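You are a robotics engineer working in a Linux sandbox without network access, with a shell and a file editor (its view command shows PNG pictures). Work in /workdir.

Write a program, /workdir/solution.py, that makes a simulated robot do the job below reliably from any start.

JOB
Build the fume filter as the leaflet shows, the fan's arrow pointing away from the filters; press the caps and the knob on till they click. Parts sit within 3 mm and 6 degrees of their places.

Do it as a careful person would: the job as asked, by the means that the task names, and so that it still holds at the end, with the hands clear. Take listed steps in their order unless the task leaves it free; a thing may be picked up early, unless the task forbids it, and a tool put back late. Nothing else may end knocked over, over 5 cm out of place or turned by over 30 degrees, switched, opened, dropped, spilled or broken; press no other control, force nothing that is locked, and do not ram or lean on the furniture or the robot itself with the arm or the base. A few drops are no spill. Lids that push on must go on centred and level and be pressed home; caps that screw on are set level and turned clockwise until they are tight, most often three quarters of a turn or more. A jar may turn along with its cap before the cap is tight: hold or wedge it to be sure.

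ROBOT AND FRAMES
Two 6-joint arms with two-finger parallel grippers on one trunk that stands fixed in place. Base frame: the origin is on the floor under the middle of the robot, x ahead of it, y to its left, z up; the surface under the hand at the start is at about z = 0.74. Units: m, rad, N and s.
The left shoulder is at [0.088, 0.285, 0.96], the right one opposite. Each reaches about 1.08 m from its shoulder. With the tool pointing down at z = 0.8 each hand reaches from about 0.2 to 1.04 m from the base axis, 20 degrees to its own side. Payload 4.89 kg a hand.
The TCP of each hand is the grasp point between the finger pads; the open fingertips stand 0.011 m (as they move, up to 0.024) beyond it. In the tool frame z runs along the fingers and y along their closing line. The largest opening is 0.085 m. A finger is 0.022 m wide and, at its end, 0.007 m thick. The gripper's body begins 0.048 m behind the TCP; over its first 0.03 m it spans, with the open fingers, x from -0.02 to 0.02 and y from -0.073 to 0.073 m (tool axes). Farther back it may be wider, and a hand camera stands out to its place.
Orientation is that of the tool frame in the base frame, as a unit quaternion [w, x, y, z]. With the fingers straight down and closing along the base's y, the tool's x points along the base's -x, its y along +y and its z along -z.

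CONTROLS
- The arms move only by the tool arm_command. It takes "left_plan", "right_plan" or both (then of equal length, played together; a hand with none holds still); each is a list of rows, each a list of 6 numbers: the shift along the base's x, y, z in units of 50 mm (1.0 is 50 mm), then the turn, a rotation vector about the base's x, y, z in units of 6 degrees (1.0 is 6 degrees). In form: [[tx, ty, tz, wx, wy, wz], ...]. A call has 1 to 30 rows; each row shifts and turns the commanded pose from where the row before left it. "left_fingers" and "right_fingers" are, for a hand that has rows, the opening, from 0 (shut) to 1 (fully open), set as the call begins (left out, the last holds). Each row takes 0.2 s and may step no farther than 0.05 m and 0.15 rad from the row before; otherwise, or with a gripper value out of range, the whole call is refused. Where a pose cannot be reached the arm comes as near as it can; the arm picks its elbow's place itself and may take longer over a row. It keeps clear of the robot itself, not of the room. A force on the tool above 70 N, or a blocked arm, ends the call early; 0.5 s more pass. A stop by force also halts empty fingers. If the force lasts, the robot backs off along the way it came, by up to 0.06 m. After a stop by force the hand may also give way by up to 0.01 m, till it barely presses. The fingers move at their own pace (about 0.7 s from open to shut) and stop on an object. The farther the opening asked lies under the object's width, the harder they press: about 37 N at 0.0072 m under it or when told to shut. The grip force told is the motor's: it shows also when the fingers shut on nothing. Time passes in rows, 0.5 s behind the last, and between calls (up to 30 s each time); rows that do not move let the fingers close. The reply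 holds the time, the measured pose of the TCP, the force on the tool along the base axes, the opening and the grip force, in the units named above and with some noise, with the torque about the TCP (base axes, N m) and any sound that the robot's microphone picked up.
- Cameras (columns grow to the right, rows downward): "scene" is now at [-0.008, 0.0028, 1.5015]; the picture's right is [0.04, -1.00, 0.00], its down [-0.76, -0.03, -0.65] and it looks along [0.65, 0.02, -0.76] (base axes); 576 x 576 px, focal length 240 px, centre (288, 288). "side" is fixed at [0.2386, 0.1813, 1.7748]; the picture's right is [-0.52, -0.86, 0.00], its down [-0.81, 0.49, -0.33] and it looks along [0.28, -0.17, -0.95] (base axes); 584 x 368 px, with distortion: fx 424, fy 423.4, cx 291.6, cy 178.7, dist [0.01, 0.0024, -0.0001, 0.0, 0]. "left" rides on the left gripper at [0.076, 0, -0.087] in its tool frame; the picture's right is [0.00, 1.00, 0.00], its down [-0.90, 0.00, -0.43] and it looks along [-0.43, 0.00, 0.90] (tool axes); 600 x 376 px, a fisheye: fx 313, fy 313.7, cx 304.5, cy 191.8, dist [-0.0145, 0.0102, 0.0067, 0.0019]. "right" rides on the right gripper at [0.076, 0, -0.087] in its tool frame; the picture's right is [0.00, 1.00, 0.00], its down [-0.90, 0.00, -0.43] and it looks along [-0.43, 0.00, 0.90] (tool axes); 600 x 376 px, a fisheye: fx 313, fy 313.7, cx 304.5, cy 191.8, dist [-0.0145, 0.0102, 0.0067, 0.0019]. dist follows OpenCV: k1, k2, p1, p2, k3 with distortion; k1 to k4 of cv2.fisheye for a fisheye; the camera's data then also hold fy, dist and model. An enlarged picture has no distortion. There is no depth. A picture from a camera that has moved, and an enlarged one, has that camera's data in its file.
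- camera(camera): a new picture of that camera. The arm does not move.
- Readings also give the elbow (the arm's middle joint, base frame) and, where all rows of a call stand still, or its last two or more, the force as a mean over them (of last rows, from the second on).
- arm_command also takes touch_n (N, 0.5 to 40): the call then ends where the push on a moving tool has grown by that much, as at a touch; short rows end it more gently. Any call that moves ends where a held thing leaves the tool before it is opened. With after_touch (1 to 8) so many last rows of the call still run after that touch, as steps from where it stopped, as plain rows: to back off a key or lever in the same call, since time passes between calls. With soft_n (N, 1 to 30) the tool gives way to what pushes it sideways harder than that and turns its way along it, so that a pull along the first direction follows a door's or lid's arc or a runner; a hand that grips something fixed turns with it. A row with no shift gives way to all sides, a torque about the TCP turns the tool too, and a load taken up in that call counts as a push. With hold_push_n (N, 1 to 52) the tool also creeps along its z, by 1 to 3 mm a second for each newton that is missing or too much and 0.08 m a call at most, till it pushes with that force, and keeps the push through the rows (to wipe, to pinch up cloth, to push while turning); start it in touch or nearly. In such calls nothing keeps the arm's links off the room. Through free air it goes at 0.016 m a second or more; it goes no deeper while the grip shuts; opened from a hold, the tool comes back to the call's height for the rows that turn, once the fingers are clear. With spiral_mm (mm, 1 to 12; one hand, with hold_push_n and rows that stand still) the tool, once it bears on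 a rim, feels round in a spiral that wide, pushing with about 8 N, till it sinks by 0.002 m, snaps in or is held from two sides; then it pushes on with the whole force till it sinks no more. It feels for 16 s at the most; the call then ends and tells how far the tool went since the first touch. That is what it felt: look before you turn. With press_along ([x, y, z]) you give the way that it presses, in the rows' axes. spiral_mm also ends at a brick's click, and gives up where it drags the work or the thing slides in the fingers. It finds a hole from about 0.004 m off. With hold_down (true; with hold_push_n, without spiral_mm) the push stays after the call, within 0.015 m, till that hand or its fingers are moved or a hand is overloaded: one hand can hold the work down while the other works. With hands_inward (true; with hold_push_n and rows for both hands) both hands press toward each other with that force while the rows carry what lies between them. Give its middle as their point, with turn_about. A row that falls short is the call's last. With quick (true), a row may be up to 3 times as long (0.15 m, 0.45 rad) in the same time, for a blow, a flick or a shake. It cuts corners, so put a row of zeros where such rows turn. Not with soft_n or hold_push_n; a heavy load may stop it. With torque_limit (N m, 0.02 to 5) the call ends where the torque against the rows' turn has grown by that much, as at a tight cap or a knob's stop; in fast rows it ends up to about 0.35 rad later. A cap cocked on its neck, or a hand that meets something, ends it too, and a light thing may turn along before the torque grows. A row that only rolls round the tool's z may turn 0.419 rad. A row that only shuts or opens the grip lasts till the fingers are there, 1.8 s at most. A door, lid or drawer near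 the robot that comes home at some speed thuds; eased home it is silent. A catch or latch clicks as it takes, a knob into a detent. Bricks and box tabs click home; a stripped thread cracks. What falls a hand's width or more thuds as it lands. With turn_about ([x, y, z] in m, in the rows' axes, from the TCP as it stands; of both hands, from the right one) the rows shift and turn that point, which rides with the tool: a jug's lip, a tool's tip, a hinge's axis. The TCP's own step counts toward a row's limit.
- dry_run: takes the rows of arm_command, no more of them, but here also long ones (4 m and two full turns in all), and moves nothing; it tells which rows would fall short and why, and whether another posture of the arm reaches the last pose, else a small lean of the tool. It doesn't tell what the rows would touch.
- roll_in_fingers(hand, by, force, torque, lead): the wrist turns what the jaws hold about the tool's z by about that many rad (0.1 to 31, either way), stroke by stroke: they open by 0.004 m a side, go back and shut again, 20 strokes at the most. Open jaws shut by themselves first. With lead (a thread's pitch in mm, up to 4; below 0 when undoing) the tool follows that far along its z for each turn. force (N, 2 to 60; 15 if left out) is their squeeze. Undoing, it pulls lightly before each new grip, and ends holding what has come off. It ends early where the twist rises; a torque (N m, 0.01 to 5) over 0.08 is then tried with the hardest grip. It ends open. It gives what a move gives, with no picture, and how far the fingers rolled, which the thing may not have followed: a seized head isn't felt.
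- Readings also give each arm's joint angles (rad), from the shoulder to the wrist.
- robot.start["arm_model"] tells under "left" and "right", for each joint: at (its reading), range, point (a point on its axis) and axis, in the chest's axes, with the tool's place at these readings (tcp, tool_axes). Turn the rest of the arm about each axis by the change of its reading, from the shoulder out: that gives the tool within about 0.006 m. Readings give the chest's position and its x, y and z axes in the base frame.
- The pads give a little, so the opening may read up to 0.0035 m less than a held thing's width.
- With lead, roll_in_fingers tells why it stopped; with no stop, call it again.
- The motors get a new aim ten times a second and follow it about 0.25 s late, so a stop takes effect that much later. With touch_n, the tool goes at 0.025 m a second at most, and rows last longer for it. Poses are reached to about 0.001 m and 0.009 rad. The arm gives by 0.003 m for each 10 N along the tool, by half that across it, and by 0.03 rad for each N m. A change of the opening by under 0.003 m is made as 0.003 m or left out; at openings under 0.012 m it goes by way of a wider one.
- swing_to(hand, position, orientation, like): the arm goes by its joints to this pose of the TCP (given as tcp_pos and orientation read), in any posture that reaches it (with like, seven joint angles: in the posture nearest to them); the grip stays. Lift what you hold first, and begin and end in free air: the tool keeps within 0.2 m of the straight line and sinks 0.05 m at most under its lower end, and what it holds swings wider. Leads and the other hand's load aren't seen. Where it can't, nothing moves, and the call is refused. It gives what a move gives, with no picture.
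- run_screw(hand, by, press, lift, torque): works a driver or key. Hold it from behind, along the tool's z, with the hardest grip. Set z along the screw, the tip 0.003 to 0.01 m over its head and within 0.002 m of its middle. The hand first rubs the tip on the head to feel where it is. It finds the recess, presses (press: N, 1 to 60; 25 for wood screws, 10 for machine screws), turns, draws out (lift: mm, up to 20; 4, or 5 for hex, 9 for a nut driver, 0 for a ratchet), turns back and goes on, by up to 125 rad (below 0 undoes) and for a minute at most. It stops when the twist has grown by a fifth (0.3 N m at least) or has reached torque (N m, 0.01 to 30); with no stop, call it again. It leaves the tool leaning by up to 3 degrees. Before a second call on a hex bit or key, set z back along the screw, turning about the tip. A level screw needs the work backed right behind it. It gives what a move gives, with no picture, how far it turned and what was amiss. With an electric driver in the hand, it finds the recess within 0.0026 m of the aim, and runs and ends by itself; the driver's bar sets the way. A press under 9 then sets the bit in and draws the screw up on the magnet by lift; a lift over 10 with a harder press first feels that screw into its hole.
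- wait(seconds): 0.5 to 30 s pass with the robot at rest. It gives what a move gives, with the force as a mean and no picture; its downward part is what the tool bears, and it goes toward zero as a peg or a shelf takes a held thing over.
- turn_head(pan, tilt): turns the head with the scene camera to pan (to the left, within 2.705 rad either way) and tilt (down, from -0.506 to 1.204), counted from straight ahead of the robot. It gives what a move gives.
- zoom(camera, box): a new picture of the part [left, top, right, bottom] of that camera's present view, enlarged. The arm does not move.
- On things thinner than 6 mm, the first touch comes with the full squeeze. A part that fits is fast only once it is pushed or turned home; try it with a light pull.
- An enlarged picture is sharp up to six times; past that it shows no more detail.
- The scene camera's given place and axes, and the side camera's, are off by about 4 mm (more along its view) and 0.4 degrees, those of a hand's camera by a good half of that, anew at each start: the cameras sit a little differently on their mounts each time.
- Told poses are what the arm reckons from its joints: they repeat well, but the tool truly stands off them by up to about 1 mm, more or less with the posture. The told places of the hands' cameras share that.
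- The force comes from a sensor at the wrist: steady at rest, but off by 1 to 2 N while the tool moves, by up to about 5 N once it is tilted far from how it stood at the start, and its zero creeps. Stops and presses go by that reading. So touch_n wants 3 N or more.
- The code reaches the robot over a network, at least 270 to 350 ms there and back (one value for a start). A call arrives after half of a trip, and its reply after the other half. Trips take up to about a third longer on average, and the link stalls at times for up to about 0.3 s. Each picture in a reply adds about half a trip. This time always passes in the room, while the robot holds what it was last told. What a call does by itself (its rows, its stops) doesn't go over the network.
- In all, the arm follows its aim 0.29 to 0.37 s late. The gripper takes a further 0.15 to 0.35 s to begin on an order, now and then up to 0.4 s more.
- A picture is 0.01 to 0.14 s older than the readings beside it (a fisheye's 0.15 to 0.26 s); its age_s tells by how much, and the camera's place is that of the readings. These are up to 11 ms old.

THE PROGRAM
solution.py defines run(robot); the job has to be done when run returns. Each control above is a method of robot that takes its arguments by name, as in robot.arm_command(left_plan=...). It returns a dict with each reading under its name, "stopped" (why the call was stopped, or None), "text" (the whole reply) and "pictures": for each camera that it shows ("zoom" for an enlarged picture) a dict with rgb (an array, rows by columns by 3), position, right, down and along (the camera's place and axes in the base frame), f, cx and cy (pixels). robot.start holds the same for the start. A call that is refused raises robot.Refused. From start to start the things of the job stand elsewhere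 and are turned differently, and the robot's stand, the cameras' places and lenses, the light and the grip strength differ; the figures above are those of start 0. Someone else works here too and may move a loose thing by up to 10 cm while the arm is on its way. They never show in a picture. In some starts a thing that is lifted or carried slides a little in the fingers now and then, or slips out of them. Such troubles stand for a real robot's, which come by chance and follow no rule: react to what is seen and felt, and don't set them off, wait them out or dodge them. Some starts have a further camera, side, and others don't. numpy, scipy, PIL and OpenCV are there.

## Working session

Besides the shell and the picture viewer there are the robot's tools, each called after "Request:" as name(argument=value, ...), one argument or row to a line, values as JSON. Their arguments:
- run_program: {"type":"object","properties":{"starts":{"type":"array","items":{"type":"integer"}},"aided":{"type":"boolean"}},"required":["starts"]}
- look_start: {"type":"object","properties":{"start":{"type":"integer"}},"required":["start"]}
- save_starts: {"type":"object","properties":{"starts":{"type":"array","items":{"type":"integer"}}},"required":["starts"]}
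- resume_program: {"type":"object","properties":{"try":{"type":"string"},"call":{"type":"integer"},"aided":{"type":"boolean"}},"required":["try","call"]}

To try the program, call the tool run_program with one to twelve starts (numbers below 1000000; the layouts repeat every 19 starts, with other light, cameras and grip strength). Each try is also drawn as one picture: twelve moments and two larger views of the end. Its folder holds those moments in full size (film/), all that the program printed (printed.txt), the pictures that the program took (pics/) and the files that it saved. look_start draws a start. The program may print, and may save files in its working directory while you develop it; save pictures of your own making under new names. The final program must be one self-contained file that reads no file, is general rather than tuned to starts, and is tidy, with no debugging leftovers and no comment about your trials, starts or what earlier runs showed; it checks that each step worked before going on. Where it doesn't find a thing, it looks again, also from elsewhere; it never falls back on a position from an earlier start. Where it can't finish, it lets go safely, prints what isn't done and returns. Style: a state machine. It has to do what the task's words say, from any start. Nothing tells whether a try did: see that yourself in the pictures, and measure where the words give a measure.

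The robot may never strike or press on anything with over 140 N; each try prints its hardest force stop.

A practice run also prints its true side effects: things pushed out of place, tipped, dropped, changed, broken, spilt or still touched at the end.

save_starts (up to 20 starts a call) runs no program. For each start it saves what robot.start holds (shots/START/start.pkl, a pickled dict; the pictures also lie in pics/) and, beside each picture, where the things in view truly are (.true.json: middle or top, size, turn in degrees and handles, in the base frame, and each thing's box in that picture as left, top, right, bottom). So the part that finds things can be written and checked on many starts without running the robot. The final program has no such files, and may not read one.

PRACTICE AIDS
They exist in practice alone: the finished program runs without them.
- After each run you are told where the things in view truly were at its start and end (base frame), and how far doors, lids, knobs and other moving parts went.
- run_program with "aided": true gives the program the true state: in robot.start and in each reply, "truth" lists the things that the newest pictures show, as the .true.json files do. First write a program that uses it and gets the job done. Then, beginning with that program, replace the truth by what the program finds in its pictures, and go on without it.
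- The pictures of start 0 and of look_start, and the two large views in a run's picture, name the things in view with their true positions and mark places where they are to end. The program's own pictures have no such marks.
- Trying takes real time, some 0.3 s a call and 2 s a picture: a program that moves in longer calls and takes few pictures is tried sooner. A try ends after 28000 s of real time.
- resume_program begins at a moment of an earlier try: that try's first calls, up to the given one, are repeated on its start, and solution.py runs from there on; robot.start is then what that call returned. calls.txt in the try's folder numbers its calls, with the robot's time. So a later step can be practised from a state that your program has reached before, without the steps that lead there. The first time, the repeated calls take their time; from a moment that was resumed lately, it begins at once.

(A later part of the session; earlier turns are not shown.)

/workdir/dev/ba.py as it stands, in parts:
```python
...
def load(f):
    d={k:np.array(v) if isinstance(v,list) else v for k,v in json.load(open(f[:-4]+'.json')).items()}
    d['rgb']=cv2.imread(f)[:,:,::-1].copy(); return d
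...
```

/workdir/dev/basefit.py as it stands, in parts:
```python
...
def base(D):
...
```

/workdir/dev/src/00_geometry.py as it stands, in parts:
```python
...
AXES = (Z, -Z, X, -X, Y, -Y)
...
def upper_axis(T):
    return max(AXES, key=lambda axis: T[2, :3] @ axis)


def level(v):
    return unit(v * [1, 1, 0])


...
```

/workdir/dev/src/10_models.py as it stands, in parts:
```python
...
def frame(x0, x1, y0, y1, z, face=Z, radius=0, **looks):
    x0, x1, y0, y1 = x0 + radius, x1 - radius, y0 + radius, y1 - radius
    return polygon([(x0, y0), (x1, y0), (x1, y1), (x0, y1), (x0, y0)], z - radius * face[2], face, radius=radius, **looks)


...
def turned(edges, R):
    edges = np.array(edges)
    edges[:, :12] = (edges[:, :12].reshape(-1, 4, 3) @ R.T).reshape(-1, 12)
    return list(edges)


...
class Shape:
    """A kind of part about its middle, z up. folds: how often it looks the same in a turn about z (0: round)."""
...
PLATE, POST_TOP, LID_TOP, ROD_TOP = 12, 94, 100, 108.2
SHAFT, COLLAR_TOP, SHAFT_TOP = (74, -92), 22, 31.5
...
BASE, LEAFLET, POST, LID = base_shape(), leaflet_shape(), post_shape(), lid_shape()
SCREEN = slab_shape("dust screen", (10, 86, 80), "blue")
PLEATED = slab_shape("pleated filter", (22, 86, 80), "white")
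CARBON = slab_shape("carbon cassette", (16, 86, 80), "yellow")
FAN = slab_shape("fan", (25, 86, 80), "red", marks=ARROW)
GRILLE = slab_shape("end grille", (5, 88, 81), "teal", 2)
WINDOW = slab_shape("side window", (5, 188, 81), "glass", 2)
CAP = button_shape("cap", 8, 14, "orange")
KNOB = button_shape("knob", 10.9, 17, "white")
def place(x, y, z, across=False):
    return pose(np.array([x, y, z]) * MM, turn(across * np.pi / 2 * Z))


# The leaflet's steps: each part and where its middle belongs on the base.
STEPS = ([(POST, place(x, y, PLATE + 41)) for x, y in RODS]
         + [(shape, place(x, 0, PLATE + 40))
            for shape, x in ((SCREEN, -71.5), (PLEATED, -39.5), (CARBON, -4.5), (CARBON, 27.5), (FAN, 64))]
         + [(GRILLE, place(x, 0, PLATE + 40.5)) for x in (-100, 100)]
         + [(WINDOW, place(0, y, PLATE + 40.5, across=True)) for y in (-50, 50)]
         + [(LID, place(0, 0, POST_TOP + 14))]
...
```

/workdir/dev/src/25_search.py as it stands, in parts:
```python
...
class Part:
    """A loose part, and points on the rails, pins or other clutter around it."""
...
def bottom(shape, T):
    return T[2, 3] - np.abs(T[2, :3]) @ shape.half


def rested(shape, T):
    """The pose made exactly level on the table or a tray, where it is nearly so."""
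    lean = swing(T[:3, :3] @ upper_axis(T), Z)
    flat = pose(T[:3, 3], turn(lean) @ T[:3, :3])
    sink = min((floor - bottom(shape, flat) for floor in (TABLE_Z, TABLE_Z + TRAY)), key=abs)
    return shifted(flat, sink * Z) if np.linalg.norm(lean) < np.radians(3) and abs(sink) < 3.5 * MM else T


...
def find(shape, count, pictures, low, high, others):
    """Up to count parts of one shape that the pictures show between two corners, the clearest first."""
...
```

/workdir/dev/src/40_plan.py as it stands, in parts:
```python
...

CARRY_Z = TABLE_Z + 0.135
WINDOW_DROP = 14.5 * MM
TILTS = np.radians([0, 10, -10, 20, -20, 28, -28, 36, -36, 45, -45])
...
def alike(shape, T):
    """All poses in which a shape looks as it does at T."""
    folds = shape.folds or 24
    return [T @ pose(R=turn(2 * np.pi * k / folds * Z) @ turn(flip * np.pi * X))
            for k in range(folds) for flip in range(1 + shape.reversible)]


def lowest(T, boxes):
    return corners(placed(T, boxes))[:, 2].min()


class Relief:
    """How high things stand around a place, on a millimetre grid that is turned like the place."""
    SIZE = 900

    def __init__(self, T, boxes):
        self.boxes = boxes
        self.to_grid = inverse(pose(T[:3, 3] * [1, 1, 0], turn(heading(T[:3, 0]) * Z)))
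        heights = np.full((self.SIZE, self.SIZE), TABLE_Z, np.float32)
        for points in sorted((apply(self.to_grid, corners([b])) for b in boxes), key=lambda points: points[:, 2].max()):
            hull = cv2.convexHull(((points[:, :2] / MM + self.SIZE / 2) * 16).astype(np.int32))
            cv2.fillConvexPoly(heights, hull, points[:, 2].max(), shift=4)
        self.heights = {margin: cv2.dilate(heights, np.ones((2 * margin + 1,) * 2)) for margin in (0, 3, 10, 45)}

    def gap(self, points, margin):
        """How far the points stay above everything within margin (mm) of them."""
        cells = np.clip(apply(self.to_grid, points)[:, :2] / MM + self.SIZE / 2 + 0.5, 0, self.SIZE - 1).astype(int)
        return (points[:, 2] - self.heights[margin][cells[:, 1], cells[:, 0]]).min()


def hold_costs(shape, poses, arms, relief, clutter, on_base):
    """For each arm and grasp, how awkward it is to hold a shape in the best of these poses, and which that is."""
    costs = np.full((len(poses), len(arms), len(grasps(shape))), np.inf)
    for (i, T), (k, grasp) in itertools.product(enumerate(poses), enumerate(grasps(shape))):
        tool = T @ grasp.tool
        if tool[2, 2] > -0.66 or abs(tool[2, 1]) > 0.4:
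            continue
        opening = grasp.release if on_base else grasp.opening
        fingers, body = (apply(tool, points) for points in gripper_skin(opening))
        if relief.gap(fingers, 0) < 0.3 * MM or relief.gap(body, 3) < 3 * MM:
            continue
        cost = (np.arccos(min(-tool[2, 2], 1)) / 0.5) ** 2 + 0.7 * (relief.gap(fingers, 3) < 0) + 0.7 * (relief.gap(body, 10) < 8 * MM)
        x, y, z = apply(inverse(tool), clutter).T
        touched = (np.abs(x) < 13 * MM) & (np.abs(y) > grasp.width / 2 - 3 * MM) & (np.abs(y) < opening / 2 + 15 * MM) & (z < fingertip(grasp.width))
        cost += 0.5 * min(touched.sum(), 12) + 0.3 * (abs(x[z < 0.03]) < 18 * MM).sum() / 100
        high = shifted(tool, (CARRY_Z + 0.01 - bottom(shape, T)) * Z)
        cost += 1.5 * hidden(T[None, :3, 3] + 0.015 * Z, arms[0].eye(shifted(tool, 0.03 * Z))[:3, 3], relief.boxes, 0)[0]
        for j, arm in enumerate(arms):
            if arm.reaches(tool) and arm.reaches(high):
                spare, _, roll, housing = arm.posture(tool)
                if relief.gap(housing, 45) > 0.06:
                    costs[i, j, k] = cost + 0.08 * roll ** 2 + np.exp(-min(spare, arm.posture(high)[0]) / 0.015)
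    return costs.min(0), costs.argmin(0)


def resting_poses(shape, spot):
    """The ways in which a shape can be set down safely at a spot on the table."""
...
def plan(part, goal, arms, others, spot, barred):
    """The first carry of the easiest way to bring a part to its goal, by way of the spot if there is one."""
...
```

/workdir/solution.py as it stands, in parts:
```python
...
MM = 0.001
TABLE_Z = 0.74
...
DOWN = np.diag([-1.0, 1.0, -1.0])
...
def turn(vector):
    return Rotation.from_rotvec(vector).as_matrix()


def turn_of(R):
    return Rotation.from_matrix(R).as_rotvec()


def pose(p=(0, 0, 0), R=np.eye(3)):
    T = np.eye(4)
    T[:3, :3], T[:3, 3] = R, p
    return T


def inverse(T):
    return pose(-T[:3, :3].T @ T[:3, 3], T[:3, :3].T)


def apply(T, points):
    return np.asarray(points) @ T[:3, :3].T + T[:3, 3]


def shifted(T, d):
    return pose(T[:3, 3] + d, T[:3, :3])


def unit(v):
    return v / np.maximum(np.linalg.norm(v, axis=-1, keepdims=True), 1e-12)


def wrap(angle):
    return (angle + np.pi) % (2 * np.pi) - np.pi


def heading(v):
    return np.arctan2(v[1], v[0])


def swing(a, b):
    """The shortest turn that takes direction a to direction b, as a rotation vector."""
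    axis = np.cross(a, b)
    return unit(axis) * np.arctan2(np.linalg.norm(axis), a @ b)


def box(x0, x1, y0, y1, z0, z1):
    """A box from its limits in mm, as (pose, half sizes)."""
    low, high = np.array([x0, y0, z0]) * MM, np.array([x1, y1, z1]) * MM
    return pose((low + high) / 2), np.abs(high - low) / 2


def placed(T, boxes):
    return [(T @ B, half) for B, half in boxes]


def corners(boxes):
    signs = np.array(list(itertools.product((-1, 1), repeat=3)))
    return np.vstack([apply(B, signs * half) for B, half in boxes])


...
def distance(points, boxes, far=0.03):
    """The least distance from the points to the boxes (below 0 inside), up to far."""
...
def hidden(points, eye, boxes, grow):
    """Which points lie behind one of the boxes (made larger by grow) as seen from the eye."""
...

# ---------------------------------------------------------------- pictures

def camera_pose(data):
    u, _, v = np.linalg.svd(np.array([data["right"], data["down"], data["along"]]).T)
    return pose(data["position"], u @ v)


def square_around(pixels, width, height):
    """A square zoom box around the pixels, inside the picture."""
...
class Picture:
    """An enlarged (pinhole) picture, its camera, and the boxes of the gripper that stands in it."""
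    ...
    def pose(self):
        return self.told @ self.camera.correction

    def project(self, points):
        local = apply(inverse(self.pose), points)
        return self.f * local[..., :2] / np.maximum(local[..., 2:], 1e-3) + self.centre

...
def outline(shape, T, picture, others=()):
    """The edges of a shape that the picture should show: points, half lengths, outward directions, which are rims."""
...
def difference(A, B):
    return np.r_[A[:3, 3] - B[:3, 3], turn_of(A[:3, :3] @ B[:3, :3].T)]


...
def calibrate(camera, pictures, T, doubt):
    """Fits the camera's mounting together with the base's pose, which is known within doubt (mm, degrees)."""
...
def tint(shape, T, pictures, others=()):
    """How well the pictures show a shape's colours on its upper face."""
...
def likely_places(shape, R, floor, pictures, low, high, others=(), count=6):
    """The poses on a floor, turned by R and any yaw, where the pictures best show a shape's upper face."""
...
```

```bash
cd /workdir && cat > dev/ed.py <<'E'
def sub(f,a,b):
    f='/workdir/dev/src/'+f if '/' not in f else f
    s=open(f).read(); assert s.count(a)==1,(f,a,s.count(a)); open(f,'w').write(s.replace(a,b))
def between(f,a,b,new):
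    f='/workdir/dev/src/'+f if '/' not in f else f
    s=open(f).read(); assert s.count(a)==1,(f,a,s.count(a)); i=s.index(a); j=s.index(b,i+1) if b else len(s); open(f,'w').write(s[:i]+new+s[j:])
E
cat > dev/src/30_arm.py <<'E'
# ---------------------------------------------------------------- arms

FULL_OPENING = 0.0853
WRIST_TO_TCP, WRIST_LINK, WRIST_OFFSET, ARM_LENGTH = 0.242, 0.1, 0.134, 0.817
HALF_TABLE = 0.64
CARRY_Z = TABLE_Z + 0.135
STILL = [0.0] * 6


def fingertip(opening):
    """How far the fingertips stand beyond the TCP."""
    return 0.0244 - 0.057 + np.sqrt(0.057 ** 2 - (opening / 2 - 0.0053) ** 2)


def gripper_boxes(opening):
    """In the tool frame: the two pads and fingers, then the knuckles, the body, the wrist and the camera."""
    y, tip = opening / 2 / MM, fingertip(opening) / MM
    return ([box(-11, 11, s * y, s * (y + 7), tip - 38, tip) for s in (-1, 1)]
            + [box(-9, 9, s * (y + 7), s * (y + 13.2), tip - 40, tip - 6) for s in (-1, 1)]
            + [box(-19, 19, s * min(y, max(y - 14, 10)), s * (y + 32), -52, tip - 39) for s in (-1, 1)]
            + [box(-20, 20, -73, 73, -90, -50), box(-36, 36, -36, 36, -290, -76),
               box(30, 100, -15, 15, -120, -76), box(-59, -30, -18, 18, -120, -74)])


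class Slipped(Exception):
    """The held part has left the fingers."""


class Arm:
    """An arm with its gripper and camera. load holds the boxes of what it carries, in the tool frame."""

    def __init__(self, robot, name):
        self.robot, self.name = robot, name
        self.side = 1 if name == "left" else -1
        self.shoulder = np.array(robot.start["chest position"]) + robot.start["arm_model"][name]["point"][0]
        self.middle, self.keep_out, self.load = -0.07 * self.side, [], []
        self.read(robot.start)
        self.lens = robot.start["pictures"][name]
        self.mount = inverse(self.pose) @ camera_pose(self.lens)
        self.correction = np.eye(4)

    def read(self, reply):
        w, x, y, z = reply[self.name + "_orientation"]
        self.pose = pose(reply[self.name + "_tcp_pos"], Rotation.from_quat([x, y, z, w]).as_matrix())
        self.opening = reply[self.name + "_opening"]
        self.force = np.array(reply[self.name + "_ft_force"])
        self.text = reply["text"]
        if self.load and self.opening < 0.001:
            self.load = []
            raise Slipped
        return reply

    def posture(self, T):
        """For a tool pose: the reach that is left, the arm's heading, its last joint's angle and points along its wrist."""
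        wrist = T[:3, 3] - WRIST_TO_TCP * T[:3, 2]
        out = wrist - self.shoulder
        pan = heading(out) + self.side * np.arcsin(WRIST_OFFSET / max(np.hypot(out[0], out[1]), 1.5 * WRIST_OFFSET))
        across = np.array([-np.sin(pan), np.cos(pan), 0])
        link = unit(np.cross(T[:3, 2], across))
        span = np.linalg.norm(out - WRIST_LINK * link + self.side * WRIST_OFFSET * across)
        roll = np.arctan2(link @ -T[:3, 1], -link @ T[:3, 0])
        housing = wrist - WRIST_LINK * link + self.side * np.linspace(-0.04, 0.2, 7)[:, None] * across
        return ARM_LENGTH - span, pan, roll, housing

    def reaches(self, T, spare=0.006):
        """Whether the arm can take a pose with its wrist over the table, beyond whose end a wall may stand."""
        left, _, roll, housing = self.posture(T)
        return spare < left < 0.52 and abs(roll) < 2.9 and self.side * (housing[-1, 1] - self.middle) < HALF_TABLE

    @property
    def rest(self):
        return pose([0.35, self.middle + 0.42 * self.side, 1.17], DOWN)

    def way(self, start, goal):
        """Poses from start to goal, a row apart, turning the way round that the last joint allows."""
        tilts = [swing(-Z, T[:3, 2]) for T in (start, goal)]
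        yaws = [heading(-turn(-t) @ T[:3, 0]) for t, T in zip(tilts, (start, goal))]
        allowed = sum(self.posture(goal)[1:3]) - sum(self.posture(start)[1:3])
        spin = allowed + wrap(yaws[1] - yaws[0] - allowed)
        angle = np.hypot(spin, np.linalg.norm(tilts[1] - tilts[0])) * 1.1
        count = int(max(np.linalg.norm(goal[:3, 3] - start[:3, 3]) / 0.045, angle / 0.14)) + 1
        return [pose(start[:3, 3] + s * (goal[:3, 3] - start[:3, 3]),
                     turn(tilts[0] + s * (tilts[1] - tilts[0])) @ turn((yaws[0] + s * spin) * Z) @ DOWN)
                for s in np.arange(1, count + 1) / count]

    def aloft(self, T):
        """The nearest pose within reach in which gripper and load clear all that stands on the table."""
        points = corners(gripper_boxes(0.02) + self.load)
        T = shifted(T, max(CARRY_Z - apply(T, points)[:, 2].min(), 0) * Z)
        for _ in range(60):
            if self.posture(T)[0] > 0.004 and distance(apply(T, points), self.keep_out) > 0.012:
                break
            T = shifted(T, 3 * MM * level(self.shoulder - T[:3, 3]))
        return T

    def play(self, steps, opening=None, **options):
        """Runs rows given as shift (m) and turn (rad); tells whether a stop ended them."""
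        steps = np.array(steps, float)
        shifts = np.diff(np.round(np.cumsum(steps[:, :3], 0), 4), axis=0, prepend=0)
        rows = np.c_[shifts / 0.05, np.degrees(steps[:, 3:]) / 6].tolist()
        if opening is not None:
            options[self.name + "_fingers"] = float(np.clip(opening / FULL_OPENING, 0, 1))
        for first in range(0, len(rows), 30):
            if self.read(self.robot.arm_command(**{self.name + "_plan": rows[first:first + 30]}, **options))["stopped"]:
                return True
        return False

    def move(self, *goals, opening=None, **options):
        path = [self.pose]
        for goal in goals:
            path += self.way(path[-1], goal)
        return self.play([difference(b, a) for a, b in zip(path, path[1:])] + [STILL] * 2, opening, **options)

    def travel(self, goal, opening=None):
        """Goes up, across and down to the goal; tells whether it got there."""
        for _ in range(2):
            up, over = self.aloft(self.pose), self.aloft(goal)
            self.move(up, up, *[self.aloft(T) for T in self.way(up, over)], over, goal, opening=opening)
            miss = difference(self.pose, goal)
            if np.linalg.norm(miss[:3]) < 4 * MM and np.linalg.norm(miss[3:]) < 0.04:
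                return True
        return False

    def park(self):
        if np.linalg.norm(difference(self.pose, self.rest)) > 0.05:
            self.travel(self.rest)

    def shift(self, d, step=0.04, **options):
        count = int(np.linalg.norm(d) / step) + 1
        return self.play([np.r_[np.asarray(d) / count, 0, 0, 0]] * count + [STILL], **options)

    def fingers(self, opening):
        """Sets the opening and waits till the fingers stand."""
        self.play([STILL] * 5, opening)
        for _ in range(4):
            before = self.opening
            self.play([STILL])
            if abs(self.opening - before) < 0.3 * MM:
                break

    def settle(self, goal, point, rise, within=0.2 * MM, angle=0.003):
        """Brings a point of the tool frame exactly over its place at the goal pose.

        The arm leaves out very small steps, so each correction is made as the end of a larger one, rise higher up.
        """
        for attempt in range(10):
            spin = difference(goal, self.pose)[3:]
            turning = np.abs(spin) > np.array([0.008, 0.008, angle]) * (1 + attempt / 8)
            spin = spin * turning
            miss = apply(goal, point) - self.pose[:3, 3] - turn(spin) @ self.pose[:3, :3] @ point
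            moving = np.r_[np.abs(miss[:2]) > within * (1 + attempt / 8), False]
            if not (moving.any() or turning.any()):
                return
            away = np.r_[moving * 10 * MM * np.array([-1, self.side, 0]), turning * np.array([0.04, 0.04, 0.09])]
            back = np.r_[miss * moving - away[:3], turn_of(turn(spin) @ turn(-away[3:]))]
            count = int(rise / 0.04) + 1
            up, down = np.r_[rise * Z, 0, 0, 0] / count, np.r_[(miss[2] - rise) * Z, 0, 0, 0] / count
            self.play([up] * count + [away, STILL, back, STILL] + [down] * count + [STILL])

    def facing(self, target, eye):
        """A tool pose near eye in which the camera looks at the target, with the tool as upright as can be."""
        for _ in range(40):
            options = []
            for yaw in np.radians(np.arange(-120, 121, 15)):
                R = turn(yaw * Z) @ DOWN
                lean = swing(R @ self.mount[:3, :3] @ unit(Z - 0.1 * Y), unit(target - eye))
                T = pose(eye - turn(lean) @ R @ self.mount[:3, 3], turn(lean) @ R)
                if self.reaches(T, 0.02):
                    options.append((np.linalg.norm(lean) + 0.12 * abs(yaw), T))
            if options:
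                return min(options, key=lambda option: option[0])[1]
            eye = eye + 0.015 * level(np.array([0.5, self.middle + 0.2 * self.side, 0]) - eye)
        return self.pose

    def eye(self, T=None):
        return (self.pose if T is None else T) @ self.mount @ self.correction

    def pixels(self, points):
        """Where points lie in the hand camera's whole (fisheye) picture."""
        local = apply(inverse(self.eye()), points)
        radius = np.maximum(np.hypot(local[:, 0], local[:, 1]), 1e-9)
        theta = np.arctan2(radius, local[:, 2])
        return local[:, :2] * (self.lens["f"] * theta / radius)[:, None] + [self.lens["cx"], self.lens["cy"]]

    def look(self, points, margin=0.0):
        """An enlarged picture of the part of the view that holds these points, with a margin around them."""
        height, width = self.lens["rgb"].shape[:2]
        around = (np.reshape(points, (-1, 1, 3)) + margin * np.array(AXES)).reshape(-1, 3)
        reply = self.robot.zoom(camera=self.name, box=square_around(self.pixels(around), width, height))
        return Picture(reply["pictures"]["zoom"], self, placed(self.pose, gripper_boxes(self.opening)))


E
dev/py - <<'E'
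from ed import *
f='40_plan.py'
sub(f,'CARRY_Z = TABLE_Z + 0.135\n','')
between(f,'def lowest(','class Relief','')
between(f,'        high = shifted(tool, (CARRY_Z','    return costs.min(0)','''        cost += 1.5 * hidden(T[None, :3, 3] + 0.015 * Z, arms[0].eye(shifted(tool, 0.03 * Z))[:3, 3], relief.boxes, 0)[0]
        high = shifted(tool, (CARRY_Z + 0.005 - bottom(shape, T)) * Z)
        for j, (arm, other) in enumerate(zip(arms, arms[::-1])):
            _, _, roll, housing = arm.posture(tool)
            apart = np.linalg.norm(np.array([tool[:2, 3], housing[0, :2]]) - other.rest[:2, 3], axis=1).min()
            if (arm.reaches(tool) and arm.reaches(high if on_base else shifted(tool, 0.04 * Z))
                    and relief.gap(housing, 45) > 0.06 and apart > 0.26):
                stretch = min(np.exp(-arm.posture(high)[0] / 0.015), 2)
                costs[i, j, k] = cost + 0.08 * roll ** 2 + stretch + 3 * max(-arm.side * (tool[1, 3] - arm.middle), 0)
''')
sub(f,'''        cost += 0.5 * min(touched.sum(), 12) + 0.3 * (abs(x[z < 0.03]) < 18 * MM).sum() / 100
''','''        cost += 0.5 * min(touched.sum(), 12)
''')
sub('10_models.py','''# The leaflet's steps''','''def assembly(parts):
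    """The base with the parts on it as one shape; of those only the posts and the lid sit firmly enough to measure by."""
    edges, boxes = list(BASE.edges), list(BASE.boxes)
    for shape, T in parts:
        if shape in (POST, LID):
            edges += [np.r_[row[:3] + T[:3, 3], row[3:]] for row in turned(shape.edges, T[:3, :3])]
        if shape is not WINDOW:
            boxes += placed(T, shape.boxes)
    return Shape("assembly", BASE.size, BASE.colour, boxes, edges, 1)


# The leaflet's steps''')
E
cat > dev/src/50_task.py <<'E'
# ---------------------------------------------------------------- the job

# How far (mm) a part sinks from its first contact to its seat.
ENTRY = {POST: ROD_TOP - PLATE, SCREEN: 8, PLEATED: 8, CARBON: 8, FAN: 8, GRILLE: POST_TOP - PLATE, WINDOW: POST_TOP - PLATE,
         LID: ROD_TOP - POST_TOP, CAP: ROD_TOP - LID_TOP, KNOB: SHAFT_TOP - COLLAR_TOP}
# Where a held part leaves its place in view (mm): away from the camera, to the side, and above its first contact.
VANTAGE = {WINDOW: (0, 40, 15), LID: (0, 110, 25), CAP: (0, 0, 30), KNOB: (0, 0, 30)}
SEARCH_ORDER = (FAN, CARBON, SCREEN, GRILLE, LID, POST, PLEATED, WINDOW, CAP, KNOB)
TRIES_PER_STEP = 12


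class Head:
    correction = np.eye(4)


class GiveUp(Exception):
    """The job can't be finished."""


class Job:
    """The state machine: each state is a method that does its part of the work and returns the next state."""

    def __init__(self, robot):
        self.robot = robot
        self.arms = [Arm(robot, "left"), Arm(robot, "right")]
        self.arm = self.base = self.move = self.held = None
        self.leaflet, self.loose, self.built, self.barred = [], [], [], []
        self.steps = list(STEPS)
        self.tries = self.searches = self.misses = 0
        self.last_seen = None

    def run(self):
        state = self.find_base
        while state:
            try:
                state = self.enter(state)
            except Slipped:
                state = self.recover

    def enter(self, state):
        return state()

    # ---- what is known about the table

    @property
    def shape(self):
        return self.steps[0][0]

    @property
    def seat(self):
        return self.base @ self.steps[0][1]

    def boxes(self, but=None):
        """Everything that stands on the table."""
        built = BASE.boxes + [b for shape, T in self.built for b in placed(T, shape.boxes)]
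        return placed(self.base, built) + self.leaflet + [b for part in self.loose if part is not but for b in part.boxes]

    def screens(self, but=None):
        """Everything that can't be seen through."""
        loose = [b for part in self.loose if part is not but and part.shape is not WINDOW for b in part.boxes]
        return placed(self.base, assembly(self.built).boxes) + self.leaflet + loose

    def use(self, arm):
        for other in self.arms:
            if other is not arm:
                other.park()
        self.arm = arm

    def survey(self, centre, reach, variant=0):
        """Looks at an area from three sides and notes the loose parts in it."""
        self.use(self.arms[int(centre[1] < self.base[1, 3])])
        target, pictures = np.r_[centre[:2], TABLE_Z + 0.04], []
        for d in ([-0.16, -0.17 * self.arm.side, 0.4], [0, 0, 0.42], [-0.16, 0.17 * self.arm.side, 0.4]):
            d = turn(0.7 * variant * Z) @ d * (0.55 + 1.8 * reach)
            self.arm.travel(self.arm.facing(target, target + d), FULL_OPENING)
            pictures.append(self.arm.look(target + reach * np.array([X, -X, Y, -Y])))
        low, high = centre[:2] - 1.2 * reach, centre[:2] + 1.2 * reach
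        self.loose = [part for part in self.loose if np.abs(part.pose[:2, 3] - centre[:2]).max() > reach]
        for shape in SEARCH_ORDER:
            needed = sum(step[0] is shape for step in self.steps)
            known = [part for part in self.loose if part.shape is shape]
            for part in find(shape, needed, pictures, low, high, self.screens()) if needed else ():
                if distance(part.pose[None, :3, 3], self.boxes()) > 0.003:
                    known.append(part)
                    self.loose.append(part)

    def areas(self):
        middle = self.base[:3, 3]
        return [middle + [-0.02, 0.31, 0], middle + [-0.02, -0.31, 0], middle + [-0.05, 0, 0]]

    def measure_base(self, pictures, spread, others=()):
        T, support = fit(assembly(self.built), self.base, pictures, (spread, spread, 0.7, 0.05, 0.05, spread / 2.5), others)
        if support > 0.3:
            self.base = rested_base(T)
        return support > 0.3

    def measure_held(self, pictures):
        """Corrects the held part's pose in the hand, by much only where the pictures show that it slid."""
        start, axes = self.arm.pose @ self.held, self.arm.pose[:3, :3]
        near, support = fit(self.shape, start, pictures, (0.6, 0.2, 0.5, 0.15, 0.4, 0.15), axes=axes)
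        far, better = fit(self.shape, start, pictures, (6, 0.3, 6, 0.3, 6, 0.3), axes=axes)
        slid = better > support + 0.06 and better > 0.35
        self.held = inverse(self.arm.pose) @ (far if slid else near)
        self.arm.load = placed(self.held, self.shape.boxes)

    def height(self):
        """How far the held part is above its seat."""
        return (self.arm.pose @ self.held)[2, 3] - self.seat[2, 3]

    def sink_to(self, height, step, force=5):
        """Lowers the held part; tells whether it touched on the way."""
        return self.arm.shift((height - self.height()) * Z, step, touch_n=force)

    # ---- states

    def find_base(self):
        for arm in self.arms:
            arm.park()
        for pan, tilt in ((0, 0.8), (0.25, 0.8), (-0.25, 0.8), (0, 1.0)):
            self.robot.turn_head(pan=pan, tilt=tilt)
            pictures = [Picture(self.robot.zoom(camera="scene", box=[168, 158, 408, 398])["pictures"]["zoom"], Head, [])]
            for score, T in likely_places(BASE, np.eye(3), TABLE_Z, pictures, (0.4, -0.4), (1.1, 0.4), count=1):
                if score > 0.42:
                    self.base = fit(BASE, T, pictures, (5, 5, 0.1, 0.1, 0.1, 3))[0]
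                    for _, L in likely_places(LEAFLET, np.eye(3), TABLE_Z, pictures, T[:2, 3] + [0.08, -0.18], T[:2, 3] + [0.3, 0.18], count=1):
                        self.leaflet = placed(L, LEAFLET.boxes)
                    for arm in self.arms:
                        arm.middle, arm.keep_out = T[1, 3], self.leaflet
                    return self.get_ready
        raise GiveUp("the base can't be seen")

    def get_ready(self):
        """Calibrates each hand's camera on the base and surveys that hand's side of the table."""
        for arm, area in zip(self.arms, self.areas()):
            self.use(arm)
            over, pictures = np.r_[self.base[:2, 3], TABLE_Z + 0.24], []
            back = level(arm.shoulder - over)
            while arm.posture(pose(over, DOWN))[0] < 0.03:
                over = over + 0.01 * back
            aside = 0.1 * np.cross(Z, back)
            for yaw, d in ((-1.7, 0), (0, aside + 0.04 * back), (0, -aside + 0.04 * back), (0, 0), (1.7, 0)):
                arm.travel(pose(over + d, turn((heading(-back) + yaw) * Z) @ DOWN), FULL_OPENING)
                pictures.append(arm.look(apply(self.base, corners([box(-120, 120, -114, 70, 0, 30)]))))
            self.base, good = calibrate(arm, pictures, self.base, (20, 20, 0.01, 0.01, 0.01, 5))
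            if good < 3:
                self.tries += 4
                if self.tries > TRIES_PER_STEP:
                    raise GiveUp("the hand cameras don't show the base")
                return self.find_base
            self.survey(area, 0.25)
        order = [shape for shape, _ in STEPS]
        self.steps.sort(key=lambda step: (order.index(step[0]), -(self.base @ step[1])[0, 3] * (step[0] is not CARBON)))
        return self.choose

    def choose(self):
        """Picks the part, the hand and the grasp for the next step."""
        if not self.steps:
            return self.finish
        self.tries += 1
        if self.tries > TRIES_PER_STEP:
            raise GiveUp(f"the {self.shape.name} won't go into its place")
        parts = [part for part in self.loose if part.shape is self.shape]
        if not parts:
            return self.search
        moves = [plan(part, self.seat, self.arms, self.boxes(part), None, self.barred) for part in parts]
        self.move = min(moves, key=lambda move: move.cost)
        if self.move.cost > 4.5:
            part = self.move.part
            self.move = plan(part, self.seat, self.arms, self.boxes(part), self.free_spot(part), self.barred)
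        if np.isinf(self.move.cost):
            self.loose.remove(self.move.part)
            return self.choose
        self.use(self.move.arm)
        return self.approach

    def free_spot(self, part):
        """The roomiest place on the bare table between the base and the robot."""
        spots = [self.base[:3, 3] + [x, y, 0] for x in (-0.19, -0.18, -0.17) for y in (0, -0.025, 0.025, -0.05, 0.05)]
        return max(spots, key=lambda spot: distance(spot[None] + 0.01 * Z, self.boxes(part), 0.07))

    def search(self):
        """Looks for the next part: first where it was last, then all over the table."""
        if self.last_seen is not None:
            self.survey(self.last_seen, 0.16)
            self.last_seen = None
        else:
            self.survey(self.areas()[(self.searches + (self.shape in (POST, WINDOW, LID))) % 3], 0.25, (0, 1, -1)[self.searches // 3 % 3])
            self.searches += 1
        return self.choose

    def approach(self):
        """Looks at the part from just above it and lowers the open fingers around it."""
        arm, move, part = self.arm, self.move, self.move.part
        tool = move.start @ move.grasp.tool
        arm.travel(arm.aloft(shifted(tool, (CARRY_Z - tool[2, 3] + 0.03) / tool[2, 2] * tool[:3, 2])), FULL_OPENING)
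        pictures, others = [arm.look(corners(part.boxes), 0.02)], self.screens(part)
        T, support = fit(part.shape, move.start, pictures, (4, 4, 1, 1, 1, 4), others)
        if support < 0.35 or tint(part.shape, T, pictures, others) < 0.3:
            self.loose.remove(part)
            self.last_seen = part.pose[:3, 3]
            return self.search
        part.pose = move.start = rested(part.shape, T)
        tool = part.pose @ move.grasp.tool
        up = unit(Z - tool[2, 1] * tool[:3, 1])
        arrived = arm.travel(shifted(tool, 0.035 * up), move.grasp.opening)
        if arrived:
            arm.settle(shifted(tool, 0.035 * up), np.zeros(3), 0.005, 0.6 * MM, 0.012)
            if arm.shift((tool[2, 3] - arm.pose[2, 3]) / up[2] * up, 0.004, touch_n=5):
                arm.shift(1.5 * MM * up)
        if not arrived or arm.pose[2, 3] - tool[2, 3] > 0.009:
            self.barred.append(tool)
            arm.shift(0.04 * up)
            return self.choose
        return self.grip

    def grip(self):
        arm, move = self.arm, self.move
        arm.fingers(0)
        self.loose.remove(move.part)
        self.last_seen, self.misses = move.part.pose[:3, 3], 0
        if not -4 * MM < arm.opening - move.grasp.width < 2.5 * MM:
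            self.barred += [arm.pose] * (arm.opening > move.grasp.width)
            arm.fingers(move.grasp.opening)
            arm.shift(0.04 * Z)
            return self.search
        self.held = squeezed(inverse(arm.pose) @ move.start)
        arm.load = placed(self.held, self.shape.boxes)
        arm.shift(0.04 * unit(Z - arm.pose[2, 1] * arm.pose[:3, 1]), 0.01)
        return self.carry if move.final else self.set_down

    def set_down(self):
        """Stands the part on the table, to be taken with another grasp or by the other hand."""
        arm, move = self.arm, self.move
        arm.travel(arm.aloft(move.goal @ inverse(self.held)))
        self.measure_held([arm.look(apply(arm.pose, corners(arm.load)), 0.01)])
        arm.travel(shifted(move.goal, 0.015 * Z) @ inverse(self.held))
        arm.shift(-0.02 * Z, 0.0015, touch_n=4)
        move.part.pose, move.part.clutter = rested(self.shape, arm.pose @ self.held), np.zeros((0, 3))
        self.loose.append(move.part)
        arm.load = []
        arm.fingers(move.grasp.opening)
        arm.shift(0.04 * Z, 0.02)
        return self.choose

    def vantage(self, height):
        """The tool's pose for looking past the held part at its place."""
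        back, aside, _ = VANTAGE.get(self.shape, (20, 0, 15))
        tool = self.target() @ inverse(self.held)
        across = tool[:3, 1] * np.sign(tool[:3, 1] @ (self.arm.shoulder - tool[:3, 3]))
        return shifted(tool, height * Z + (aside * level(across) - back * level(tool[:3, 0])) * MM)

    def target(self):
        """Where the held part belongs, turned as planned. A panel belongs between its two posts, wherever they stand."""
        at = self.steps[0][1]
        if self.shape in (GRILLE, WINDOW):
            posts = sorted((T for shape, T in self.built if shape is POST), key=lambda T: abs((T[:3, 3] - at[:3, 3]) @ at[:3, 0]))
            a, b = (mouth(T, at[:3, 3]) for T in posts[:2])
            line = level(a - b) * np.sign((a - b) @ at[:3, 1])
            at = pose(np.r_[(a + b)[:2] / 2, at[2, 3]], turn(swing(at[:3, 1], line)) @ at[:3, :3])
        return min(alike(self.shape, self.base @ at), key=lambda T: np.linalg.norm(difference(T, self.move.goal)[3:]))

    def look_past(self, spread):
        """Measures the held part and the base in the same view."""
        arm, shape = self.arm, self.shape
        mouth_of_seat = corners(placed(shifted(self.seat, ENTRY[shape] * MM * Z), [(pose(-shape.half[2] * Z), shape.half * [1, 1, 0])]))
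        pictures = [arm.look(apply(arm.pose, corners(arm.load)), 0.01), arm.look(mouth_of_seat, 0.06)]
        self.measure_held(pictures[:1])
        return self.measure_base(pictures, spread, placed(arm.pose, arm.load))

    def carry(self):
        self.arm.travel(self.arm.aloft(self.vantage(0)))
        if not self.look_past(6):
            raise GiveUp("the base isn't where it was")
        return self.align

    def align(self):
        arm, entry = self.arm, ENTRY[self.shape] * MM
        view = self.vantage(entry + VANTAGE.get(self.shape, (0, 0, 15))[2] * MM)
        arm.move(shifted(view, max(arm.pose[2, 3] - view[2, 3], 0) * Z), view, view)
        self.look_past(1.5)
        goal = shifted(self.target(), (entry + 0.005) * Z) @ inverse(self.held)
        arm.move(shifted(goal, (view[2, 3] - goal[2, 3]) * Z), goal, goal)
        foot = apply(self.held, -self.shape.half[2] * upper_axis(self.arm.pose @ self.held))
        arm.settle(goal, foot, 0.09 if ENTRY[self.shape] == 8 else 0.008)
        return self.insert

    def insert(self):
        """Lowers the part into its place by feel."""
        entry, end = ENTRY[self.shape] * MM, WINDOW_DROP if self.shape is WINDOW else -2.5 * MM
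        stages = [(entry - 4 * MM, 1.5 * MM), (max(end + 4 * MM, 12 * MM), 5 * MM)] * (entry > 0.02) + [(end, 1.5 * MM)]
        for height, step in stages:
            if self.sink_to(height, step, 6):
                break
        if self.shape in (CAP, KNOB):
            self.arm.play([STILL] * 10, hold_push_n=35, press_along=[0, 0, -1])
        if self.height() < max(end, 0) + 2.5 * MM:
            return self.release
        self.misses += 1
        if self.misses > 5:
            raise GiveUp(f"the {self.shape.name} won't go into its place")
        self.arm.shift((entry + 0.01 - self.height()) * Z, 0.01)
        return self.carry

    def release(self):
        arm = self.arm
        arm.load = []
        arm.fingers(self.move.grasp.release)
        arm.shift(0.03 * Z, 0.01)
        return self.check

    def check(self):
        """Looks whether the part sits in its place."""
        arm, shape = self.arm, self.shape
        arm.move(arm.aloft(shifted(arm.pose, 0.02 * Z)))
        arm.fingers(FULL_OPENING)
        pictures = [arm.look(corners(placed(self.seat, shape.boxes)), 0.03)]
        self.measure_base(pictures, 2, placed(self.seat, shape.boxes))
        T, support = fit(shape, self.seat, pictures, (0.7, 0.7, 3, 0.5, 0.5, 3), self.screens())
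        self.built.append((shape, inverse(self.base) @ T))
        self.steps.pop(0)
        self.tries, self.searches, self.barred, self.last_seen = 0, 0, [], None
        return self.choose

    def recover(self):
        """The part has slipped out: looks for it below the hand."""
        self.last_seen = self.arm.pose[:3, 3]
        return self.search

    def finish(self):
        for arm in self.arms:
            arm.park()


def rested_base(T):
    return pose(T[:3, 3], turn(heading(T[:3, 0]) * Z))


def squeezed(held):
    """A part's pose in the tool frame once the pads have centred it and turned it flat against them."""
    across = max(AXES, key=lambda axis: held[1, :3] @ axis)
    return pose(held[:3, 3] * [1, 0, 1], turn(swing(held[:3, :3] @ across, Y)) @ held[:3, :3])


def mouth(post, toward):
    """The upper end of the post's slot that faces a point."""
    faces = [apply(post, POST.half * (axis + upper_axis(post))) for axis in (X, -X, Y, -Y)]
    return min(faces, key=lambda face: np.linalg.norm(face - toward))


def run(robot):
    job = Job(robot)
    try:
        job.run()
    except (GiveUp, robot.Refused) as reason:
        print(f"Stopped: {reason}. Not done:", ", ".join(shape.name for shape, _ in job.steps))
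E
cat > dev/src/90_debug.py <<'E'


# ======== development hooks (not part of the final program)
import pickle, time, traceback, os
np.set_printoptions(precision=2, suppress=True, linewidth=200, sign=' ')
_LOG = open('log.txt', 'w')
_S = dict(t=0, n=0, pics=0, job=None, state='')
def log(*a):
    print(*a, file=_LOG, flush=True)
def _show(T):
    return np.r_[T[:3, 3] * 1000, np.degrees(turn_of(T[:3, :3]))]
def _d(A, B):
    d = difference(A, B); return np.r_[d[:3] * 1000, np.degrees(d[3:])]
class _Robot:
    def __init__(s, r): s.r = r; s.start = r.start; s.Refused = r.Refused
    def __getattr__(s, k):
        def call(**kw):
            _S['n'] += 1
            rep = getattr(s.r, k)(**kw)
            _S['t'] = rep.get('t', _S['t'])
            if k == 'zoom': _S['pics'] += 1
            if k == 'arm_command':
                h = 'left' if 'left_plan' in kw else 'right'
                extra = {a: b for a, b in kw.items() if 'plan' not in a}
                notes = [l for l in rep['text'].split('\n') if not l.startswith(('t:', 'left_', 'right_', 'chest', 'head'))]
                log(f"    #{_S['n']} {_S['t']:.0f}s {h[0]} {len(kw[h + '_plan'])}r", extra or '', np.array(rep[h + '_tcp_pos']) * 1000, 'F', np.array(rep[h + '_ft_force']),
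                    'o', round(rep[h + '_opening'] * 1000, 1), rep['stopped'] or '', ' '.join(notes)[:300])
            return rep
        return call
_fit = fit
def fit(shape, start, pictures, spread, others=(), axes=np.eye(3)):
    T, q = _fit(shape, start, pictures, spread, others, axes)
    if _S['state'] not in ('get_ready', 'search', 'find_base'):
        d = _d(T, start); log(f"    fit#{_S['n']} {shape.name} s={spread[0]} q={q:.2f}", np.r_[d[:3] @ axes, d[3:] @ axes])
        if DRAW and (spread[0] not in (6,) or shape.name == 'assembly'):
            pic = pictures[-1]; im = (255 * (pic.rgb[..., ::-1] / 255) ** .7).astype(np.uint8).copy()
            pts, al = outline(shape, T, pic, others)[:2]
            for p, r in zip(pic.project(pts - al * .6), pic.project(pts + al * .6)):
                cv2.line(im, tuple((p * 16).astype(int).tolist()), tuple((r * 16).astype(int).tolist()), (255, 0, 255), 1, cv2.LINE_AA, 4)
            cv2.imwrite(f"fit{_S['n']:04d}_{shape.name.split()[-1]}.jpg", im, [cv2.IMWRITE_JPEG_QUALITY, 85])
    return T, q
_settle = Arm.settle
def settle(self, goal, point, *a, **k):
    n = _S['n']; _settle(self, goal, point, *a, **k)
    log('    settled', _S['n'] - n, (apply(self.pose, point) - apply(goal, point)) * 1000, _d(self.pose, goal)[3:])
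Arm.settle = settle
_survey = Job.survey
def survey(self, centre, reach, variant=0):
    _survey(self, centre, reach, variant)
    log('   survey', centre * 1000, reach, ' | '.join(f'{p.shape.name} {_show(p.pose).round()}' for p in self.loose))
Job.survey = survey
_SHAPES = dict(BASE=BASE, POST=POST, LID=LID, SCREEN=SCREEN, PLEATED=PLEATED, CARBON=CARBON, FAN=FAN, GRILLE=GRILLE, WINDOW=WINDOW, CAP=CAP, KNOB=KNOB)
def _snapshot(job):
    nm = {v: k for k, v in _SHAPES.items()}
    return dict(base=job.base, leaflet=job.leaflet, loose=[(nm[p.shape], p.pose, p.clutter) for p in job.loose], built=[(nm[s], T) for s, T in job.built],
                steps=[(nm[s], T) for s, T in job.steps], arms=[(a.correction, a.middle, a.lens, a.mount, a.shoulder) for a in job.arms], n=_S['n'])
def enter(self, state):
    _S['state'] = name = state.__name__
    if name == 'choose' and self.steps:
        snap = _snapshot(self)
        if _S.get('lens'): snap['arms'] = [(a, b, None, d, e) for a, b, c, d, e in snap['arms']]
        _S['lens'] = 1
        pickle.dump(snap, open(f"snap{_S['n']:04d}.pkl", 'wb'))
        if len(self.built) >= STOP_AFTER: return None
    extra = ''
    if name == 'approach':
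        m = self.move; extra = f"{m.arm.name} cost {m.cost:.1f} final {m.final} tilt {np.degrees(np.arccos(-(m.start @ m.grasp.tool)[2, 2] * .9999999)):.0f} at {_show(m.start).round()}"
    if name in ('release', 'insert') or name == 'carry' and self.misses: extra = f'height {self.height() * 1000:.1f}'
    log(f"{name} [{len(self.built)} {self.shape.name if self.steps else ''}] #{_S['n']} {_S['t']:.0f}s cpu {time.process_time():.0f}", extra)
    return state()
Job.enter = enter
_run = run
def run(robot):
    if RESUME:
        import base64, zlib
        snap = pickle.loads(zlib.decompress(base64.b64decode(RESUME)))
        robot.start['pictures'] = {n: dict(a[2], rgb=np.zeros((376, 600, 3))) for n, a in zip(('left', 'right'), snap['arms'])}
        robot.start['arm_model'] = {n: dict(point=[a[4] - robot.start['chest position']]) for n, a in zip(('left', 'right'), snap['arms'])}
        _S['n'] = snap['n']
        def find_base(job):
            job.base, job.leaflet = snap['base'], snap['leaflet']
            job.loose = [Part(_SHAPES[s], T, c) for s, T, c in snap['loose']]
            job.built, job.steps = ([(_SHAPES[s], T) for s, T in snap[k]] for k in ('built', 'steps'))
            for arm, a in zip(job.arms, snap['arms']):
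                arm.correction, arm.middle, arm.mount, arm.keep_out = a[0], a[1], a[3], job.leaflet
            return job.choose
        Job.find_base = find_base
    try:
        _run(_Robot(robot))
    except Exception:
        log(traceback.format_exc()); print(traceback.format_exc()[-600:])
    print(f"end t={_S['t']:.0f} calls={_S['n']} pics={_S['pics']} cpu={time.process_time():.0f}")
E
cat > dev/build.py <<'E'
"""build.py [final] [stop=N] [draw=0] [resume=RUNDIR:CALL]"""
import sys,glob,pickle,zlib,base64
o=dict(a.split('=') if '=' in a else (a,1) for a in sys.argv[1:])
s=''.join(open(f).read() for f in sorted(glob.glob('/workdir/dev/src/[0-7]*.py')))
if 'final' not in o:
    res=''
    if 'resume' in o:
        d,n=o['resume'].split(':'); d=glob.glob(f'/workdir/runs/{d}*')[0]
        snap=pickle.load(open(f'{d}/snap{int(n):04d}.pkl','rb')); first=pickle.load(open(sorted(glob.glob(d+'/snap*.pkl'))[0],'rb'))
        snap['arms']=[(a[0],a[1],{k:v for k,v in f[2].items() if k!='rgb'},a[3],a[4]) for a,f in zip(snap['arms'],first['arms'])]
        res=base64.b64encode(zlib.compress(pickle.dumps(snap))).decode()
    s+=f"\nSTOP_AFTER, DRAW, RESUME = {o.get('stop',99)}, {o.get('draw',1)}, {res!r}\n"+open('/workdir/dev/src/90_debug.py').read()
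compile(s,'solution.py','exec'); open('/workdir/solution.py','w').write(s); print(len(s.splitlines()),'lines')
E
python3 dev/build.py stop=4; python3 -c "import solution"; rm -f log.txt
```

```text
1454 lines
```

Request:
run_program(
  starts=[0],
)

```text
start 0: the program ran to its end; ended at 362 s after 146 calls; force stops 0; side effects: none; picture: runs/011_start0/film.png
truly, at the start (base frame, m): filter base middle [0.601, 0.023, 0.794], turned -87.0 degrees; slotted post middle [0.577, -0.182, 0.79], turned -98.0 degrees; slotted post middle [0.577, -0.242, 0.79], turned -91.0 degrees; slotted post middle [0.578, -0.302, 0.79], turned -84.0 degrees; slotted post middle [0.579, -0.362, 0.79], turned -77.0 degrees; side window middle [0.636, -0.271, 0.789], turned 1.0 degrees; end grille middle [0.51, 0.232, 0.789], turned -91.0 degrees; side window middle [0.686, -0.271, 0.789], turned 1.0 degrees; end grille middle [0.646, 0.425, 0.789], turned -91.0 degrees; dust screen middle [0.51, 0.292, 0.789], turned -91.0 degrees; pleated filter middle [0.765, 0.355, 0.751], turned 23.0 degrees; carbon cassette middle [0.512, 0.431, 0.789], turned -91.0 degrees; carbon cassette middle [0.645, 0.26, 0.789], turned -91.0 degrees; filter fan middle [0.511, 0.361, 0.789], turned 89.0 degrees; filter lid middle [0.468, -0.273, 0.763], turned -89.0 degrees; rod cap middle [0.58, 0.328, 0.756], turned 14.0 degrees
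truly, at the end (base frame, m): filter base middle [0.601, 0.023, 0.794], turned -87.0 degrees; slotted post middle [0.578, -0.078, 0.793], turned -87.0 degrees; slotted post middle [0.678, -0.073, 0.793], turned -87.0 degrees; slotted post middle [0.667, 0.127, 0.793], turned -87.0 degrees; slotted post middle [0.567, 0.121, 0.793], turned -87.0 degrees; side window middle [0.636, -0.271, 0.789], turned 1.0 degrees; end grille middle [0.51, 0.232, 0.789], turned -91.0 degrees; side window middle [0.686, -0.271, 0.789], turned 1.0 degrees; end grille middle [0.646, 0.425, 0.789], turned -91.0 degrees; dust screen middle [0.51, 0.292, 0.789], turned -91.0 degrees; pleated filter middle [0.765, 0.355, 0.751], turned 23.0 degrees; carbon cassette middle [0.512, 0.431, 0.789], turned -91.0 degrees; carbon cassette middle [0.645, 0.26, 0.789], turned -91.0 degrees; filter fan middle [0.511, 0.361, 0.789], turned 89.0 degrees; filter lid middle [0.468, -0.273, 0.763], turned -89.0 degrees; rod cap middle [0.58, 0.328, 0.756], turned 14.0 degrees
end t=362 calls=146 pics=41 cpu=85
```

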